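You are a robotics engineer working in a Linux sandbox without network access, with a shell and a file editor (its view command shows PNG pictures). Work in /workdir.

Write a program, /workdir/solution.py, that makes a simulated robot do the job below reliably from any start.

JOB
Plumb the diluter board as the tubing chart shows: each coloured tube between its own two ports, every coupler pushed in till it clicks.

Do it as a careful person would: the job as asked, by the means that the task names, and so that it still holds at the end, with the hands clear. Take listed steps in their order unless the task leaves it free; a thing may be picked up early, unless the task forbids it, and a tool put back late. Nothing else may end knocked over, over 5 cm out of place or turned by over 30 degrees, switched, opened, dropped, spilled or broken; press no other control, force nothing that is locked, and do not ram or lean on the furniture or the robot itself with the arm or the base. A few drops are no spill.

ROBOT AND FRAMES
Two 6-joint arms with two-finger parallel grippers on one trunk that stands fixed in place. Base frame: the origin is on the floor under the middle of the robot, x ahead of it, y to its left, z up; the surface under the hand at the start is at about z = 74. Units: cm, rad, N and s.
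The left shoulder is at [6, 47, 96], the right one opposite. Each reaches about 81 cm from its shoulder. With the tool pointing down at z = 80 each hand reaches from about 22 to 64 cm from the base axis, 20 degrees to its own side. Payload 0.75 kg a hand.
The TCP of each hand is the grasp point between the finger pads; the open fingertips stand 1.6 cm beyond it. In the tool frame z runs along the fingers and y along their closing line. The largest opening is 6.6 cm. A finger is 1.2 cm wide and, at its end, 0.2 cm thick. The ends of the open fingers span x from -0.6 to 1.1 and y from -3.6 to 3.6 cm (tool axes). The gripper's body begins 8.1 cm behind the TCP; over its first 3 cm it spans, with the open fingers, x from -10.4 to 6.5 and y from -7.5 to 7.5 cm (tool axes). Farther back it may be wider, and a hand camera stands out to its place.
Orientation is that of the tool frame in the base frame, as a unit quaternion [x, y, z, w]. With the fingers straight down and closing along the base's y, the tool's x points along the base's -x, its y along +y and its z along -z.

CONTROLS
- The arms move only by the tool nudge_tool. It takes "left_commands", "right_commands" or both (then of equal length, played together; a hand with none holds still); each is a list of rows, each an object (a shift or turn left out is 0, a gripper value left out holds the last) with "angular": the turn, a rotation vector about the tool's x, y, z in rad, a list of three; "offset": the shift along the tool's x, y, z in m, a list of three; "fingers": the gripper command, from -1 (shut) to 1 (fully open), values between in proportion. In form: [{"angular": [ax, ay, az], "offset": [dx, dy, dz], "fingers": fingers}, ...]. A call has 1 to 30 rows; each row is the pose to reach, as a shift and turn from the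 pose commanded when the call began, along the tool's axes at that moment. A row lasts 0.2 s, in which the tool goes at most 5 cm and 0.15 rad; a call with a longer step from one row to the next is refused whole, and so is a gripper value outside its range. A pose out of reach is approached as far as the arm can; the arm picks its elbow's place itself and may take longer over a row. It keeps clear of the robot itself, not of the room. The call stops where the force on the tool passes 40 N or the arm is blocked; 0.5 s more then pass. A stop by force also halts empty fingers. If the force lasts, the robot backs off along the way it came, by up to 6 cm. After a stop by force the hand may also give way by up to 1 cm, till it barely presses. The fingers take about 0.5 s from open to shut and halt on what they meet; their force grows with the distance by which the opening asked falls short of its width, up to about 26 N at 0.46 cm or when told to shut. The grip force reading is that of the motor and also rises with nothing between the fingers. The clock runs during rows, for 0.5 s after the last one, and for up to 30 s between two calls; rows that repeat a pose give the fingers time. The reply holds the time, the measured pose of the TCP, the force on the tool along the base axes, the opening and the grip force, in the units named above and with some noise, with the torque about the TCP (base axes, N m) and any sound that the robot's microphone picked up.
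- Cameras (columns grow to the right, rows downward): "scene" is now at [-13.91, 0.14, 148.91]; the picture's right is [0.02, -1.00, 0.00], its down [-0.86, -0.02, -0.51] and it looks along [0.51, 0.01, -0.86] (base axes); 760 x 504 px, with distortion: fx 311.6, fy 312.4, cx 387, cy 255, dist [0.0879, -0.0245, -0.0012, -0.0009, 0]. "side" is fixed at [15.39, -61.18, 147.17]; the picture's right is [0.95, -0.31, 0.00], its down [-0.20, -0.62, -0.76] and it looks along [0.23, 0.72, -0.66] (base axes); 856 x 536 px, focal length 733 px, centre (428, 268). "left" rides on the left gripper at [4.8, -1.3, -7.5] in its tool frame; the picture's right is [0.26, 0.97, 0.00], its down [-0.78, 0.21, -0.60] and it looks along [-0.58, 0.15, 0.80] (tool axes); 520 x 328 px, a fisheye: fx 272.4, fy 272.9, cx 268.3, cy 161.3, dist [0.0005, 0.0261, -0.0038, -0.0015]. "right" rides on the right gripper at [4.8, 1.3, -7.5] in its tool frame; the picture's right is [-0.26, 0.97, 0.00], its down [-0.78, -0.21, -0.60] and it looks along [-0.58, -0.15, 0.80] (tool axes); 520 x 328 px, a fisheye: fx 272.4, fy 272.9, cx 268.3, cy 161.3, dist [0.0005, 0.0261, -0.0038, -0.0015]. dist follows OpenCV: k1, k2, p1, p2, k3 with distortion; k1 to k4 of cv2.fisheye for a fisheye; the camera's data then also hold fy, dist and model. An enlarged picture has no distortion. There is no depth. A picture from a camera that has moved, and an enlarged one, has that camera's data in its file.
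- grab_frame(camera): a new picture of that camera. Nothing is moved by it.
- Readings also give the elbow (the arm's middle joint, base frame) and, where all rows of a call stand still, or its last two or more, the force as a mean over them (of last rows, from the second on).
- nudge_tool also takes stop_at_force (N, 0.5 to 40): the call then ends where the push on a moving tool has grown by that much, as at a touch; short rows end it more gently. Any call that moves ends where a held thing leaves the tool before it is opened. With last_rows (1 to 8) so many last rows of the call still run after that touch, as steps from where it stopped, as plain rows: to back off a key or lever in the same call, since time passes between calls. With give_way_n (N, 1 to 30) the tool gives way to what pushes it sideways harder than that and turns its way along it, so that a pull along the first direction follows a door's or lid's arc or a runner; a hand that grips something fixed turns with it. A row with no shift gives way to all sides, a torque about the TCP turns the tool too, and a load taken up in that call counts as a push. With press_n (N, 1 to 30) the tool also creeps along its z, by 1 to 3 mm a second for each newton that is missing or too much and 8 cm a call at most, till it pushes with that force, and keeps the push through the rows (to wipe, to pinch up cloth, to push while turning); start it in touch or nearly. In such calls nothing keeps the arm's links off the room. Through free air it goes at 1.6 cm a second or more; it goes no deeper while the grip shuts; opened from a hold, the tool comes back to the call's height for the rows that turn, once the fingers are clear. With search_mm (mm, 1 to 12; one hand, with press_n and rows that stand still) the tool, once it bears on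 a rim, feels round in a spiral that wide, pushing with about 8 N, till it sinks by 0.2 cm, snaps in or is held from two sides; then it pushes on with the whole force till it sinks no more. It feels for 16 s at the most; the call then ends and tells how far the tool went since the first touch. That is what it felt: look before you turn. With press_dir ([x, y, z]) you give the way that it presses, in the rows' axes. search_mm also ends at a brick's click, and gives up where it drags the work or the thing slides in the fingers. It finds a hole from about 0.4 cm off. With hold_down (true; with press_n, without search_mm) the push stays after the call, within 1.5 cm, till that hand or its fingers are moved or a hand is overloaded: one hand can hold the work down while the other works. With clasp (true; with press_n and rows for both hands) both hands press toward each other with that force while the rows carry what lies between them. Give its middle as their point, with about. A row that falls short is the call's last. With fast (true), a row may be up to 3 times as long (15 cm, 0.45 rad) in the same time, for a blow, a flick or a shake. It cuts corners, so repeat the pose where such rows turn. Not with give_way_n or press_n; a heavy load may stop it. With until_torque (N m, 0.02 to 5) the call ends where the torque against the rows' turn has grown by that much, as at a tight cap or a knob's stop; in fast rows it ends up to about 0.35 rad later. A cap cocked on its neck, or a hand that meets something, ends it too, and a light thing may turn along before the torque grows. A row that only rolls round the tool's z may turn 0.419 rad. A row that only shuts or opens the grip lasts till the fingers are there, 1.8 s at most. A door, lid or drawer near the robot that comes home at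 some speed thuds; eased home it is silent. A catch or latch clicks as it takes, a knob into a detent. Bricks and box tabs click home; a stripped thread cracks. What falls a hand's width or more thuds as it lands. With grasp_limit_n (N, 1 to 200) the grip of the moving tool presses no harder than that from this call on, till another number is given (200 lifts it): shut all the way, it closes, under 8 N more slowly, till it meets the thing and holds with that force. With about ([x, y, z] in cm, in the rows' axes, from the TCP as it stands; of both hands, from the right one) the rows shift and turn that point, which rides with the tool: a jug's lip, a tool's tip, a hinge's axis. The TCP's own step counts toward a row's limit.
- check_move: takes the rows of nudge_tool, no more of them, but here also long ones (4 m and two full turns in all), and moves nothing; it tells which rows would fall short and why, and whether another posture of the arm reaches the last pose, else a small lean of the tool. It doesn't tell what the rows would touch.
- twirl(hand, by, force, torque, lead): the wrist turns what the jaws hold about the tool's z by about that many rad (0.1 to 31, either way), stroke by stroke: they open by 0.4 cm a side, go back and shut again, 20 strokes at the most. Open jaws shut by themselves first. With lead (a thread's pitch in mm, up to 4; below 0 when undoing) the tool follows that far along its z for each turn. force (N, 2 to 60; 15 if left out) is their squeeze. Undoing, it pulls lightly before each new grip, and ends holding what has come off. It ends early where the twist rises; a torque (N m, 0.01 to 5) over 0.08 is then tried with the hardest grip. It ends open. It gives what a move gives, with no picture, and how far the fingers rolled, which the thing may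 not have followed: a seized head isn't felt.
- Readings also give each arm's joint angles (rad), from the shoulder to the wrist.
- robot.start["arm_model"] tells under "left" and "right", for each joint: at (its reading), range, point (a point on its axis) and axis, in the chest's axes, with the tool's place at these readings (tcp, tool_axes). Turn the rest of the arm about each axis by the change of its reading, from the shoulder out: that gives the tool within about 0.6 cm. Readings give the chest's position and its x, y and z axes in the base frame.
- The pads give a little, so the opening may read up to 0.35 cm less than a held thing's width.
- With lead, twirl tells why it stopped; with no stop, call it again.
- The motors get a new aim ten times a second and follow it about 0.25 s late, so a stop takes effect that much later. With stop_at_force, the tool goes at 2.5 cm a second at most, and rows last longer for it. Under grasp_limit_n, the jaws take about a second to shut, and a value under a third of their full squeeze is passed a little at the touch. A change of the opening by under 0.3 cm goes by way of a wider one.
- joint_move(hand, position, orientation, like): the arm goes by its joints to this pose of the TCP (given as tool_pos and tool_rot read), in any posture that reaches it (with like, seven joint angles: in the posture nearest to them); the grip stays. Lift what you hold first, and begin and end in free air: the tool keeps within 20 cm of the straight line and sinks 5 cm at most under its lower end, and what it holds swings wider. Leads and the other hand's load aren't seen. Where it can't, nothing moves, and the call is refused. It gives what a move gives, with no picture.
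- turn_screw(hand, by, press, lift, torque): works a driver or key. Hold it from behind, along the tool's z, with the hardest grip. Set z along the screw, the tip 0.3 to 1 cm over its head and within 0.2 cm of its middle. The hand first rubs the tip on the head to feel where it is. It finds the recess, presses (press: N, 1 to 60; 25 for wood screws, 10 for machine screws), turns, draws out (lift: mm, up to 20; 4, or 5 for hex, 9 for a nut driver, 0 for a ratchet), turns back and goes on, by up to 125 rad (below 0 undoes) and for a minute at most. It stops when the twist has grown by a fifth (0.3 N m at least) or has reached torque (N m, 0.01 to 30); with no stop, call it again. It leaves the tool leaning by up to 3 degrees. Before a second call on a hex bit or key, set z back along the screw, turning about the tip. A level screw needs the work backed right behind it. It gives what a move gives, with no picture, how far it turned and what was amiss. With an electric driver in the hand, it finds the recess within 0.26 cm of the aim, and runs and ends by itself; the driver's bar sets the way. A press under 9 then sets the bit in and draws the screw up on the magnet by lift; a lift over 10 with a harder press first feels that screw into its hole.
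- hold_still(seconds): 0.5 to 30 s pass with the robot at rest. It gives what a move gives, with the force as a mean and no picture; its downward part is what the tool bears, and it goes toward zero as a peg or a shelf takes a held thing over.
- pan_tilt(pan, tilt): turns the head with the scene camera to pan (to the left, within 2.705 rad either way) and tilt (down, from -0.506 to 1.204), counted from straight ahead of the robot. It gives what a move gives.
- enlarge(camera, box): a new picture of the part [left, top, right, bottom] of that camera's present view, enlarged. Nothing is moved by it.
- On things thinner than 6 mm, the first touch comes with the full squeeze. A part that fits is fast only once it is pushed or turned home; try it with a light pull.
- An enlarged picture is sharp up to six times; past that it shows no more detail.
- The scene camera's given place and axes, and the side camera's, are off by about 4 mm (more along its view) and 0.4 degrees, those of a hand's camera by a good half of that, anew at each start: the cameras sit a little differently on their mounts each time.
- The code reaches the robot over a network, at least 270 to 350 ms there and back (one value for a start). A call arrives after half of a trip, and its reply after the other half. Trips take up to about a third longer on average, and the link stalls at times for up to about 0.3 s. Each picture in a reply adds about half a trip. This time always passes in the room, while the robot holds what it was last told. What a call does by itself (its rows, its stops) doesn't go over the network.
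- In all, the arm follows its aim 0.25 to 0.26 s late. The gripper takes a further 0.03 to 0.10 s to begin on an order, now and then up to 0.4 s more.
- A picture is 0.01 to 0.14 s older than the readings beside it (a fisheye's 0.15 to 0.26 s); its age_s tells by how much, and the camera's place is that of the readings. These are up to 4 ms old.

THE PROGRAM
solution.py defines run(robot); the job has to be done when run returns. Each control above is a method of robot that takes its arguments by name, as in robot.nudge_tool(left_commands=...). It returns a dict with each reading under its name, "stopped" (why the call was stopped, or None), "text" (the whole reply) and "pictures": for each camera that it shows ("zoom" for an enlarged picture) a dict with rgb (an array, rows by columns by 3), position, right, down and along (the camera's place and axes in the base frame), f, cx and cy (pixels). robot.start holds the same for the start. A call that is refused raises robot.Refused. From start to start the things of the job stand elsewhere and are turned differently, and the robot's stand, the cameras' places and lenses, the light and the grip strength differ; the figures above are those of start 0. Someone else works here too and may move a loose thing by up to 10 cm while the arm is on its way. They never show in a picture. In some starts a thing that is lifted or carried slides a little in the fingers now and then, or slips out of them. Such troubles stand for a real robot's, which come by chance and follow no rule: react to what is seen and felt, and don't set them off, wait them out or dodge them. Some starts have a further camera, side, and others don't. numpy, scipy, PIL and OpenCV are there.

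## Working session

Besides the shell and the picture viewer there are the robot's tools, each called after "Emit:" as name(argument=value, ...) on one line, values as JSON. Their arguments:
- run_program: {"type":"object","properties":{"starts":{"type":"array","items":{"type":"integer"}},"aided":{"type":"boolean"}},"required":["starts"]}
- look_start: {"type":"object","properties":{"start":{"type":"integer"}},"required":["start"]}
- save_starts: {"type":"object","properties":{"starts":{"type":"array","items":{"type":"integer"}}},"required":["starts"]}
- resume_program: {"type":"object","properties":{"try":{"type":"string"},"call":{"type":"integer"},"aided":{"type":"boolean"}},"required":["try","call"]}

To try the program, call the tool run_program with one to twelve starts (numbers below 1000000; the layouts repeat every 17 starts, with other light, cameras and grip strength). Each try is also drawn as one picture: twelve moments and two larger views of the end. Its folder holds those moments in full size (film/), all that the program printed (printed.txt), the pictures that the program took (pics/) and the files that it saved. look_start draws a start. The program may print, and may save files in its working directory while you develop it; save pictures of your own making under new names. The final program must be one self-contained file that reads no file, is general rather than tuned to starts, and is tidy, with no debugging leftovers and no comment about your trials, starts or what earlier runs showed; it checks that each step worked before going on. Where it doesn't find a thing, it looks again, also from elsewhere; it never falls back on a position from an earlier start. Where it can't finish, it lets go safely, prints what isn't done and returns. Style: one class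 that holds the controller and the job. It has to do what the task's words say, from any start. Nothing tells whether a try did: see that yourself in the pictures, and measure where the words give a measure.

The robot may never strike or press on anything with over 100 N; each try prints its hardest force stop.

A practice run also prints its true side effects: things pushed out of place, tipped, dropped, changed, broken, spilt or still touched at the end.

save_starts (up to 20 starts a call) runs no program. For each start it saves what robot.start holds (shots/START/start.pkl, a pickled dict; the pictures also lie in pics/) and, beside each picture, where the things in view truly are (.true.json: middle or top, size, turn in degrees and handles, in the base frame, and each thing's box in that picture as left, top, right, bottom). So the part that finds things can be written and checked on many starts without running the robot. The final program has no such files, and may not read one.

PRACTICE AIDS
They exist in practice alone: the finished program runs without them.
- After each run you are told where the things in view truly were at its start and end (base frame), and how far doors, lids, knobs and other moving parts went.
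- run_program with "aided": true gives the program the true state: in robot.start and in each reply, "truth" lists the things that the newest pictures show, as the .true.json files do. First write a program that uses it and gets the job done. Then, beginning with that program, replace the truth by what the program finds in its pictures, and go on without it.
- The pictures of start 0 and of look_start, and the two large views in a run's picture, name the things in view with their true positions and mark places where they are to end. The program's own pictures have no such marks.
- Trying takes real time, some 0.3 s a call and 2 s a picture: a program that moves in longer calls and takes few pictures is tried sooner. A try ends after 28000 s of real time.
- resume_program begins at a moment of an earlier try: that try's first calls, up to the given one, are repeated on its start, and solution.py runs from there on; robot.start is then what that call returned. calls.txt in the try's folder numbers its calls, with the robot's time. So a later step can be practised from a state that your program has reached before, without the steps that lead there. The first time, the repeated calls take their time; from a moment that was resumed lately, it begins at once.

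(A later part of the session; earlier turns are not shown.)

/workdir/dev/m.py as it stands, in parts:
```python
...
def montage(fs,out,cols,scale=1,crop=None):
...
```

View /workdir/view/a.png

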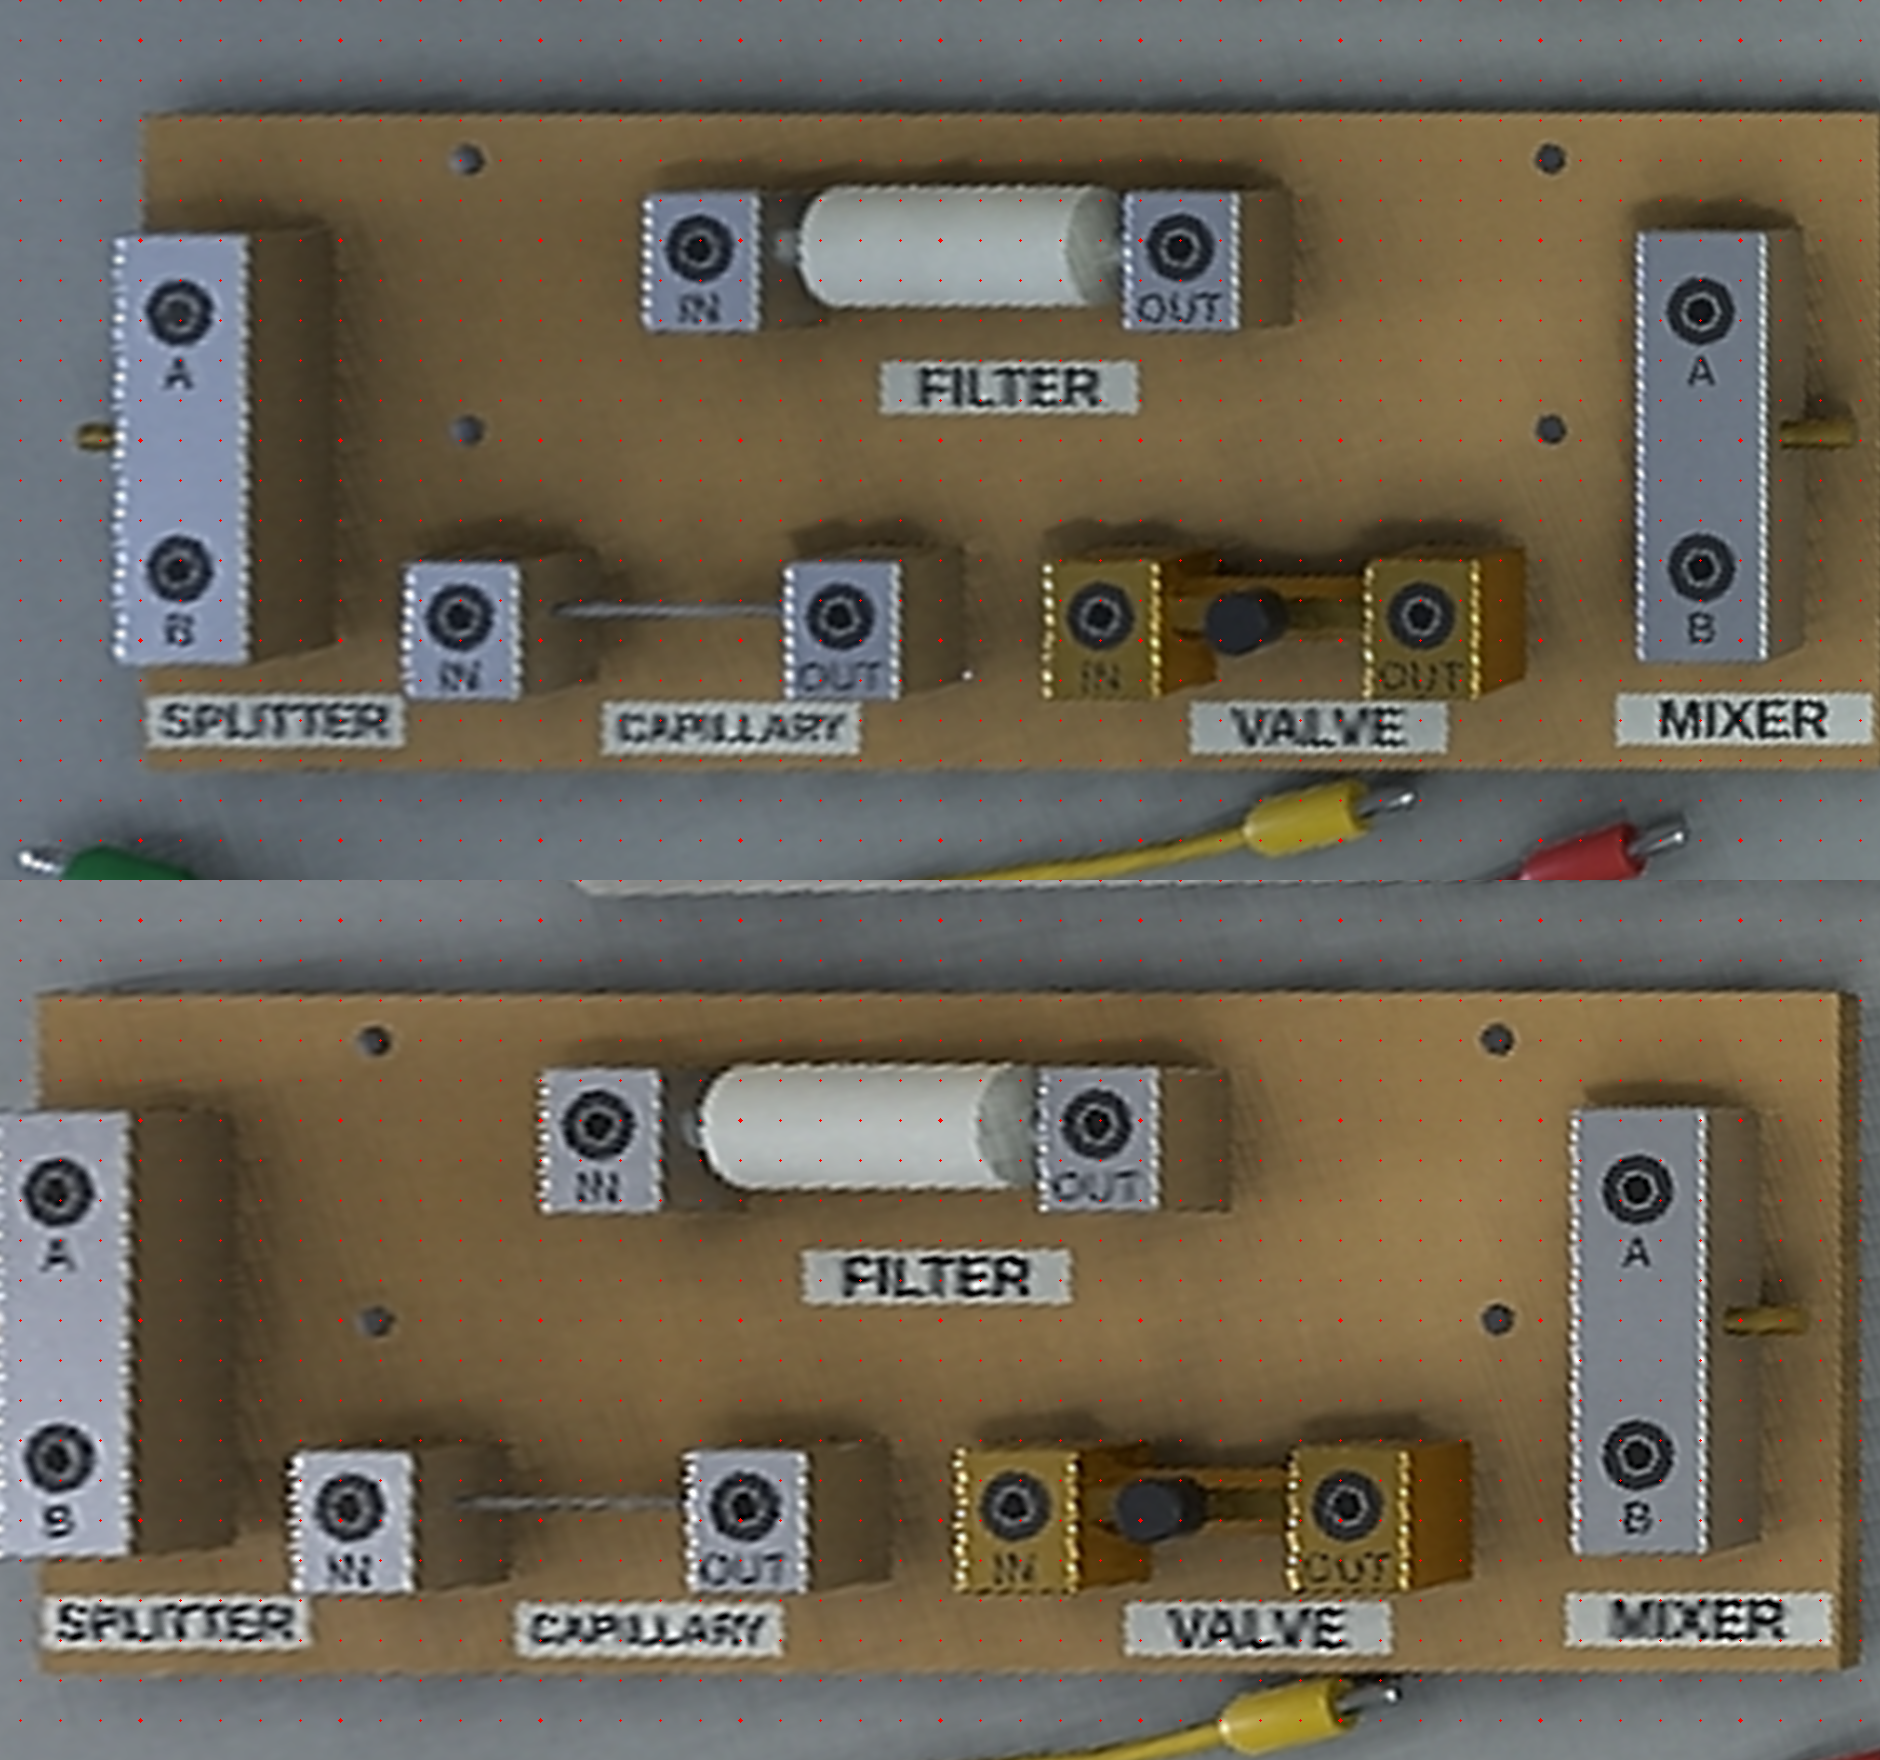

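```bash
cd /workdir; ls; ls dev runs shots; cat dev/base.py; cat dev/kin.py; cat dev/cam.py; cat dev/m.py
```

```text
dev
pics
runs
shots
solution.py
start0
view
dev:
base.py
cam.py
e1.py
e2.py
e3.py
e4.py
e5.py
e6.py
e7.py
kin.py
m.py

runs:
002_start0
003_start0
004_start0
005_start0
006_start0
007_start0
008_start0
009_start0

shots:
0
1
10
11
12
13
14
15
16
2
3
4
5
6
7
8
9
import time, pickle, json
import numpy as np, cv2
from scipy.spatial.transform import Rotation as Rot
np.set_printoptions(precision=2, suppress=True, linewidth=200)
def unit(v):
    v=np.asarray(v,float); return v/np.linalg.norm(v)
def frame(z,x):
    z=unit(z); x=np.asarray(x,float); x=unit(x-z*(x@z)); return np.column_stack([x,np.cross(z,x),z])
DOWN=frame([0,0,-1],[-1,0,0])
class B:
    def __init__(s,robot):
        s.r=robot; s.st=robot.start; s.log=[]; s.n=0
    def call(s,name,**k):
        t0=time.time()
        try: o=getattr(s.r,name)(**k)
        except s.r.Refused as e:
            print('REFUSED',name,e); return None
        if 'left_tool_pos' in o or 'right_tool_pos' in o:
            s.st={**s.st,**o}
        s.last=o
        s.log.append((name,k,{a:(b if a!='pictures' else {c:dict(p) for c,p in b.items()}) for a,b in o.items()}))
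        s.n+=1
        return o
    def pose(s,h):
        return np.array(s.st[h+'_tool_pos'],float),Rot.from_quat(s.st[h+'_tool_rot']).as_matrix()
    def show(s,h,tag=''):
        p,R=s.pose(h); o=s.last
        print(f'[{s.n}] {tag} t={s.st["t"]} {h} p={p} z={R[:,2]} x={R[:,0]} F={s.st[h+"_contact_force"]} w={s.st[h+"_grip_width"]} ff={s.st[h+"_finger_force"]} q={s.st[h+"_joint angles"]} stop={o.get("stopped")} pics={list(o.get("pictures",{}))}')
    def rows(s,h,p1,R1,step=3.0,ang=0.12,n=None,fingers=None):
        p,R=s.pose(h); d=R.T@(np.asarray(p1,float)-p); w=Rot.from_matrix(R.T@R1).as_rotvec()
        n=n or int(max(1,np.ceil(max(np.linalg.norm(d)/step,np.linalg.norm(w)/ang))))
        out=[]
        for i in range(1,n+1):
            r={'offset':list(d*i/n/100),'angular':list(w*i/n)}
            if fingers is not None: r['fingers']=fingers
            out.append(r)
        return out
    def move(s,h,p1,R1=None,tag='',step=3.0,ang=0.12,fingers=None,**k):
        if R1 is None: R1=s.pose(h)[1]
        rows=s.rows(h,p1,R1,step,ang,fingers=fingers)
        while len(rows)>30:
            s.call('nudge_tool',**{h+'_commands':rows[:30]},**k); rows=s.rows(h,p1,R1,step,ang,fingers=fingers)
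        o=s.call('nudge_tool',**{h+'_commands':rows},**k); s.show(h,tag)
        p,R=s.pose(h); print('     err',p-p1,np.degrees(Rot.from_matrix(R@R1.T).as_rotvec()))
        return o
    def grip(s,h,f,**k):
        o=s.call('nudge_tool',**{h+'_commands':[{'fingers':f}]},**k); s.show(h,'grip'); return o
    def save(s):
        pickle.dump((s.r.start,s.log),open('log.pkl','wb'))
UP=np.array([0,0,1.])
def pickR(s,t):
    s=unit(s); t=np.radians(t)
    return frame(np.sin(t)*s-np.cos(t)*UP, np.cos(t)*s+np.sin(t)*UP)
def insR(az,a):
    az=np.radians(az);a=np.radians(a);h=np.array([np.cos(az),np.sin(az),0])
    return frame(np.sin(a)*h-np.cos(a)*UP,-np.cos(a)*h-np.sin(a)*UP)
def truth(b,name,o=None):
    return [t for t in (o or b.last).get('truth',[]) if t['name']==name]
def ptruth(b,name):
    for t in truth(b,name): print('    T',t['name'],t['centre'],t.get('yaw'),t.get('tilt'),t.get('foot_top_z'))
def fopen(w): return w/3.3-1
def notes(o):
    print('   >>',[l for l in o['text'].split('\n') if not l.startswith(('right_t','left_t','right_c','left_c','right_w','left_w','right_g','left_g','right_f','left_f','right_j','left_j','right_e','left_e','chest','head','t:','left joints','right joints'))])
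def near(b,name,h):
    return min(truth(b,name),key=lambda t:np.linalg.norm(np.array(t['centre'])-b.pose(h)[0]))
def rx(a): c,s=np.cos(a),np.sin(a); return np.array([[1,0,0],[0,c,-s],[0,s,c]])
def ry(a): c,s=np.cos(a),np.sin(a); return np.array([[c,0,s],[0,1,0],[-s,0,c]])
def rz(a): c,s=np.cos(a),np.sin(a); return np.array([[c,-s,0],[s,c,0],[0,0,1]])
L1=np.hypot(30,6);OFF=np.arctan2(6,30);L2=30.;L3=20.
T0=np.array([[0,0,1],[0,1,0],[-1,0,0.]])
def fk(h,q):
    m=-1 if h=='left' else 1; S=np.array([6,-47*m,96.])
    q=np.asarray(q,float); q=q[[0,1,3,4,5,6]] if len(q)==7 else q
    A=rz(m*q[0]); E=S+A@ry(q[1]+OFF)@[0,0,L1]
    A=A@ry(q[1]+q[2]-np.pi/2); W=E+A[:,0]*L2
    A=A@rx(m*q[3])@ry(q[4])@rx(m*q[5])
    return W+A[:,0]*L3,A@T0,E,W
def ik(h,p,R):
    m=-1 if h=='left' else 1; S=np.array([6,-47*m,96.])
    W=p-R[:,2]*L3-S; r=np.hypot(W[0],W[1]); d=np.linalg.norm(W)
    if d>L1+L2-0.01: return None
    az=np.arctan2(W[1],W[0]); el=np.arctan2(W[2],r)
    a1=np.arccos((L1**2+d*d-L2**2)/(2*L1*d)); a2=np.arccos((L2**2+d*d-L1**2)/(2*L2*d))
    q1=np.pi/2-el-a1-OFF; pf=a2-el; q2=pf+np.pi/2-q1
    M=(rz(az)@ry(pf)).T@R@T0.T
    q4=np.arccos(np.clip(M[0,0],-1,1)); q3=np.arctan2(M[1,0],-M[2,0]); q5=np.arctan2(M[0,1],M[0,2])
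    return np.array([m*az,q1,q2,m*q3,q4,m*q5])
import numpy as np, cv2, json, pickle
np.set_printoptions(precision=2, suppress=True, linewidth=200)
def load(path):
    d=json.load(open(path+'.json')); d['rgb']=cv2.imread(path+'.png')[...,::-1].copy(); return d
def KR(c):
    K=np.array([[c['f'],0,c['cx']],[0,c.get('fy',c['f']),c['cy']],[0,0,1.]])
    R=np.array([c['right'],c['down'],c['along']],float)
    u,_,v=np.linalg.svd(R); return K,u@v
def proj(c,P):
    K,R=KR(c); X=(np.asarray(P,float).reshape(-1,3)-c['position'])@R.T
    z=np.zeros(3)
    if c.get('model')=='fisheye': return cv2.fisheye.projectPoints(X[None],z,z,K,np.array(c['dist'],float))[0][0]
    return cv2.projectPoints(X,z,z,K,np.array(c.get('dist',[0]*5),float))[0][:,0]
def rays(c,uv):
    K,R=KR(c); uv=np.asarray(uv,float).reshape(-1,1,2)
    if c.get('model')=='fisheye': n=cv2.fisheye.undistortPoints(uv,K,np.array(c['dist'],float))[:,0]
    else: n=cv2.undistortPoints(uv,K,np.array(c.get('dist',[0]*5),float))[:,0]
    d=np.c_[n,np.ones(len(n))]@R
    return d/np.linalg.norm(d,axis=1)[:,None]
def onz(c,uv,z):
    d=rays(c,uv); p=np.array(c['position'],float); return p+d*((z-p[2])/d[:,2])[:,None]
def tri(obs):
    A=np.zeros((3,3));b=np.zeros(3)
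    for c,uv in obs:
        d=rays(c,uv)[0];M=np.eye(3)-np.outer(d,d);A+=M;b+=M@np.array(c['position'])
    return np.linalg.solve(A,b)
def ortho(c,z,x0,x1,y0,y1,res=0.05):
    xs=np.arange(x1,x0,-res);ys=np.arange(y1,y0,-res)
    X,Y=np.meshgrid(xs,ys,indexing='ij')
    uv=proj(c,np.c_[X.ravel(),Y.ravel(),np.full(X.size,z)]).astype(np.float32).reshape(*X.shape,2)
    return cv2.remap(c['rgb'],uv[...,0],uv[...,1],cv2.INTER_CUBIC)
import sys,cv2,numpy as np
def montage(fs,out,cols,scale=1,crop=None):
    ims=[]
    for f in fs:
        im=cv2.imread(f) if isinstance(f,str) else f
        if crop: im=im[crop[1]:crop[3],crop[0]:crop[2]]
        im=cv2.resize(im,None,fx=scale,fy=scale,interpolation=cv2.INTER_CUBIC if scale>1 else cv2.INTER_AREA)
        ims.append(im)
    h=max(i.shape[0] for i in ims);w=max(i.shape[1] for i in ims)
    rows=(len(ims)+cols-1)//cols
    M=np.zeros((rows*h,cols*w,3),np.uint8)
    for k,i in enumerate(ims):
        M[k//cols*h:k//cols*h+i.shape[0],k%cols*w:k%cols*w+i.shape[1]]=i
    cv2.imwrite(out,M)
```

View /workdir/start0/pics/000_scene.png

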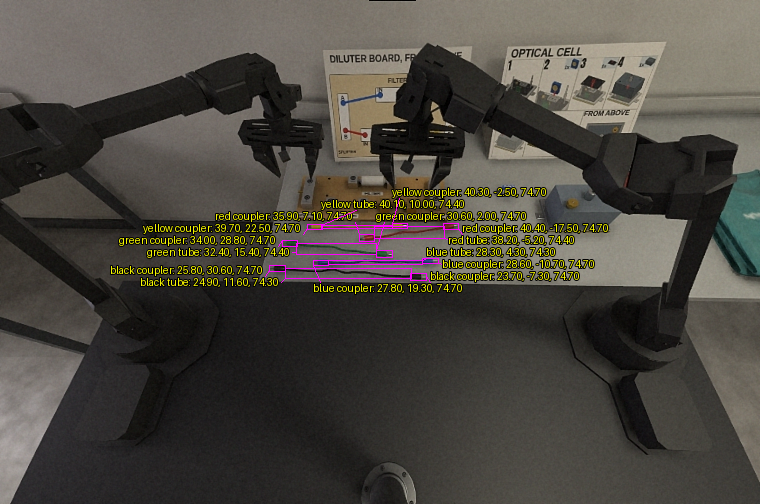

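```bash
cd /workdir; cat dev/e5.py dev/e6.py dev/e7.py; ls runs/009_start0 runs/009_start0/pics runs/002_start0/pics; cat shots/3/pics/*scene.true.json | head -60; ls shots/3 shots/3/pics
```

```text
def run(robot):
    b=B(robot)
    b.move('right',[20,-45,100],DOWN)
    o=b.call('pan_tilt',pan=0.0,tilt=0.55)
    c=b.call('grab_frame',camera='scene')['pictures']['scene']
    P=c['position']+c['along']*48
    b.grip('left',fopen(1.3))
    for y in [-c['along'],c['down'],]:
        z=c['right']; R=np.column_stack([np.cross(y,z),y,z])
        if ik('left',P+z*6,R) is None: print('no');continue
        print(ik('left',P+z*6,R))
        b.call('joint_move',hand='left',position=list(P+z*6),orientation=list(Rot.from_matrix(R).as_quat())); b.show('left')
        b.call('enlarge',camera='scene',box=[c['cx']-130,c['cy']-86,c['cx']+130,c['cy']+86])
    for w in [0,1.3,2.5,4]:
        b.grip('left',fopen(w)); b.call('enlarge',camera='left',box=[120,0,440,320])
    b.call('enlarge',camera='scene',box=[c['cx']-130,c['cy']-86,c['cx']+130,c['cy']+86])
    b.save()
def run(robot):
    b=B(robot)
    b.move('right',[20,-45,100],DOWN)
    b.call('pan_tilt',pan=0.3,tilt=0.9)
    c=np.array([34.0,28.8,74.75]); s=unit(c-[30.6,2,74.75]); 
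    R=pickR(s,38)
    p=c+0.0*s-R[:,2]*1.6-R[:,0]*0.55+[0,0,0.1]
    b.move('left',p+[0,0,10],R,fingers=fopen(3.6))
    b.move('left',p+[0,0,3],R)
    b.move('left',p+[0,0,1.5],R)
    b.move('left',p+[0,0,0],R,step=1)
    b.call('enlarge',camera='left',box=[170,20,370,220]); ptruth(b,'green coupler')
    b.grip('left',-1)
    b.move('left',p+[0,0,8],R)
    R2=insR(-110,52)
    b.move('left',[38,22,88],R2)
    R3=insR(-95,52)
    b.move('left',[46.2,19,84],R3)
    port=np.array([46.6,18.0,78.0])
    for hgt in [3.5,3.0,2.6,2.4]:
        t=near(b,'green coupler','left')
        b.move('left',b.pose('left')[0]+port+[0,0,hgt]-t['centre'],R3); ptruth(b,'green coupler')
    b.call('enlarge',camera='left',box=[170,20,370,220])
    b.call('enlarge',camera='scene',box=[320,200,440,280])
    for i in range(12):
        R=b.pose('left')[1]; d=R.T@-UP*0.003
        o=b.call('nudge_tool',left_commands=[{'offset':list(d)}]*3); b.show('left'); notes(o); print(near(b,'green coupler','left'))
        if o['stopped'] or 'click' in o['text']: break
    b.call('enlarge',camera='left',box=[170,20,370,220])
    b.save()
def run(robot):
    b=B(robot)
    def tr(tag):
        t=truth(b,'blue coupler'); p=b.pose('left')[0]
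        t.sort(key=lambda t:np.linalg.norm(t['centre']-p))
        if len(t)==2:
            d=np.array(t[1]['centre'])-t[0]['centre']
            print('TT',tag,t[0]['centre'],t[0]['tilt'],'free',t[1]['centre'],t[1]['tilt'],'dir %.0f dist %.1f'%(np.degrees(np.arctan2(d[1],d[0])),np.hypot(*d[:2])))
    b.move('right',[10,-55,100],DOWN)
    b.call('pan_tilt',pan=0.3,tilt=0.9)
    c=np.array([27.8,19.3,74.75]); s=unit(c-[28.6,-10.7,74.75]); 
    R=pickR(s,38)
    p=c-0.3*s-R[:,2]*1.6-R[:,0]*0.55+[0,0,0.1]
    b.move('left',p+[0,0,10],R,fingers=fopen(3.6))
    b.move('left',p+[0,0,3],R)
    b.move('left',p+[0,0,1.5],R)
    b.call('enlarge',camera='left',box=[200,60,320,180])
    b.move('left',p+[0,0,0],R,step=1)
    b.call('enlarge',camera='left',box=[220,70,330,180])
    b.grip('left',-1)
    b.call('enlarge',camera='left',box=[220,70,330,180])
    b.move('left',p+[0,0,5],R); b.call('grab_frame',camera='side'); tr('lift')
    b.move('left',[38,26,83],pickR([0.5,1,0],38)); tr('fwd')
    Rm=Rot.from_rotvec(np.cross(unit([0.5,1,0]),-UP)*0.8).as_matrix()@pickR([0.5,1,0],38)
    b.move('left',[45,28,84],Rm); tr('half')
    b.move('left',[52,27,83.5],insR(-110,52)); tr('-110')
    b.call('grab_frame',camera='side')
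    b.move('left',[54.2,26,83],insR(-100,52)); tr('-100')
    for az in [-85,-70,-55,-40]:
        b.move('left',[54.2,26,83],insR(az,52)); tr(az)
    b.call('grab_frame',camera='side')
    b.call('hold_still',seconds=10); tr('wait')
    b.move('left',[54.2,26,88],insR(az,52)); tr('88')
    b.move('left',[54.2,26,94],insR(az,52)); tr('94')
    b.call('hold_still',seconds=5); tr('wait')
    b.call('hold_still',seconds=10); tr('wait')
    b.call('grab_frame',camera='side')
    b.save()
runs/002_start0/pics:
000_left.json
000_left.png
000_right.json
000_right.png
000_scene.json
000_scene.png
000_side.json
000_side.png
005_scene.json
005_scene.png
006_zoom.json
006_zoom.png
007_zoom.json
007_zoom.png
008_zoom.json
008_zoom.png
012_left.json
012_left.png
013_zoom.json
013_zoom.png
014_side.json
014_side.png
016_left.json
016_left.png

runs/009_start0:
calls.txt
film
film.png
log.pkl
pics
printed.txt
solution.py

runs/009_start0/pics:
000_left.json
000_left.png
000_right.json
000_right.png
000_scene.json
000_scene.png
000_side.json
000_side.png
008_zoom.json
008_zoom.png
010_zoom.json
010_zoom.png
012_zoom.json
012_zoom.png
015_side.json
015_side.png
020_side.json
020_side.png
027_side.json
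027_side.png
036_side.json
036_side.png
{"time_s": 0.0, "things": [{"name": "black tube", "centre": [28.6, 7.2, 74.3], "corners": [[28.2, 24.2, 74.7], [28.7, -9.8, 74.7], [28.7, -9.8, 74.7], [28.2, 24.2, 74.7]], "top_z": 74.7, "box": [333, 237, 456, 260]}, {"name": "black coupler", "centre": [28.1, 26.2, 74.7], "size": [1.5, 1.5, 4.2], "yaw": 1.0, "tilt": 90, "foot_top_z": [73.7, 75.7], "box": [318, 233, 334, 240]}, {"name": "black coupler", "centre": [28.7, -11.8, 74.7], "size": [1.5, 1.5, 4.2], "yaw": 1.0, "tilt": 90, "foot_top_z": [73.7, 75.7], "box": [456, 256, 472, 263]}, {"name": "blue tube", "centre": [32.4, -4.2, 74.3], "corners": [[31.0, -17.1, 74.7], [31.0, -17.1, 74.7], [33.6, 8.8, 74.7], [33.6, 8.8, 74.7]], "top_z": 74.7, "box": [392, 230, 485, 257]}, {"name": "blue coupler", "centre": [33.8, 10.8, 74.7], "size": [1.5, 1.5, 4.2], "yaw": -6.0, "tilt": 90, "foot_top_z": [73.7, 75.7], "box": [378, 226, 393, 233]}, {"name": "blue coupler", "centre": [30.8, -19.1, 74.7], "size": [1.5, 1.5, 4.2], "yaw": -6.0, "tilt": 90, "foot_top_z": [73.7, 75.7], "box": [484, 253, 501, 261]}, {"name": "green tube", "centre": [38.1, 10.2, 74.4], "corners": [[37.3, -1.3, 74.7], [37.3, -1.3, 74.7], [38.7, 21.6, 74.7], [38.7, 21.6, 74.7]], "top_z": 74.7, "box": [352, 208, 429, 227]}, {"name": "green coupler", "centre": [38.8, 23.6, 74.7], "size": [1.5, 1.5, 4.2], "yaw": -4.0, "tilt": 90, "foot_top_z": [73.7, 75.7], "box": [338, 205, 353, 211]}, {"name": "green coupler", "centre": [37.2, -3.3, 74.7], "size": [1.5, 1.5, 4.2], "yaw": -4.0, "tilt": 90, "foot_top_z": [73.7, 75.7], "box": [429, 224, 444, 231]}, {"name": "red tube", "centre": [43.8, -13.6, 74.4], "corners": [[42.6, -3.2, 74.7], [43.9, -24.1, 74.7], [43.9, -24.1, 74.7], [42.6, -3.2, 74.7]], "top_z": 74.7, "box": [439, 211, 513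, 223]}, {"name": "red coupler", "centre": [42.3, -1.2, 74.7], "size": [1.5, 1.5, 4.2], "yaw": 9.0, "tilt": 90, "foot_top_z": [73.7, 75.7], "box": [424, 209, 439, 215]}, {"name": "red coupler", "centre": [43.7, -26.1, 74.7], "size": [1.5, 1.5, 4.2], "yaw": -4.0, "tilt": 90, "foot_top_z": [73.7, 75.7], "box": [512, 219, 528, 225]}, {"name": "yellow tube", "centre": [40.6, -2.6, 74.4], "corners": [[37.8, -12.7, 74.7], [37.8, -12.7, 74.7], [43.3, 7.6, 74.7], [43.3, 7.6, 74.7]], "top_z": 74.7, "box": [402, 204, 470, 233]}, {"name": "yellow coupler", "centre": [43.8, 9.5, 74.7], "size": [1.5, 1.5, 4.2], "yaw": -15.0, "tilt": 90, "foot_top_z": [73.7, 75.7], "box": [389, 199, 403, 206]}, {"name": "yellow coupler", "centre": [37.3, -14.6, 74.7], "size": [1.5, 1.5, 4.2], "yaw": -15.0, "tilt": 90, "foot_top_z": [73.7, 75.7], "box": [470, 229, 485, 238]}]}shots/3:
pics
start.pkl

shots/3/pics:
000_left.json
000_left.png
000_left.true.json
000_right.json
000_right.png
000_right.true.json
000_scene.json
000_scene.png
000_scene.true.json
000_side.json
000_side.png
000_side.true.json
```

```bash
cd /workdir; python3 -c "
import sys; sys.path.insert(0,'dev')
from m import montage
import glob
fs=[glob.glob(f'shots/{i}/pics/*scene.png')[0] for i in range(17)]
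montage(fs[:12],'view/a.png',3,1.6,(220,120,540,320))
"
cat dev/e1.py
```

```text
def run(robot):
    import os
    print(os.getcwd())
    b=B(robot)
    print(json.dumps(robot.start.get('truth'))[:600])
    o=b.move('left',[30,45,105],DOWN); print(o['text']); print(o.keys())
    o=b.move('right',[30,-45,105],DOWN)
    o=b.call('pan_tilt',pan=0.05,tilt=0.9); print(o['text'])
    o=b.call('grab_frame',camera='scene'); print(o['text'])
    o=b.call('enlarge',camera='scene',box=[280,170,480,303]); print(o['text'], {k:v for k,v in o['pictures']['zoom'].items() if k!='rgb'},o['pictures']['zoom']['rgb'].shape)
    o=b.call('enlarge',camera='scene',box=[280,70,480,203])
    o=b.call('enlarge',camera='scene',box=[260,220,500,380])
    b.move('left',[45,12,92],DOWN)
    b.move('left',[45,12,92],DOWN)
    o=b.call('grab_frame',camera='left')
    o=b.call('enlarge',camera='left',box=[130,60,400,230]); print({k:v for k,v in o['pictures']['zoom'].items() if k!='rgb'},o['pictures']['zoom']['rgb'].shape)
    o=b.call('grab_frame',camera='side')
    b.grip('left',-1)
    o=b.call('grab_frame',camera='left')
    o=b.call('check_move',left_commands=[{'offset':[-0.4,0,0]}]); print(o['text'],o.keys())
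    b.save()
```

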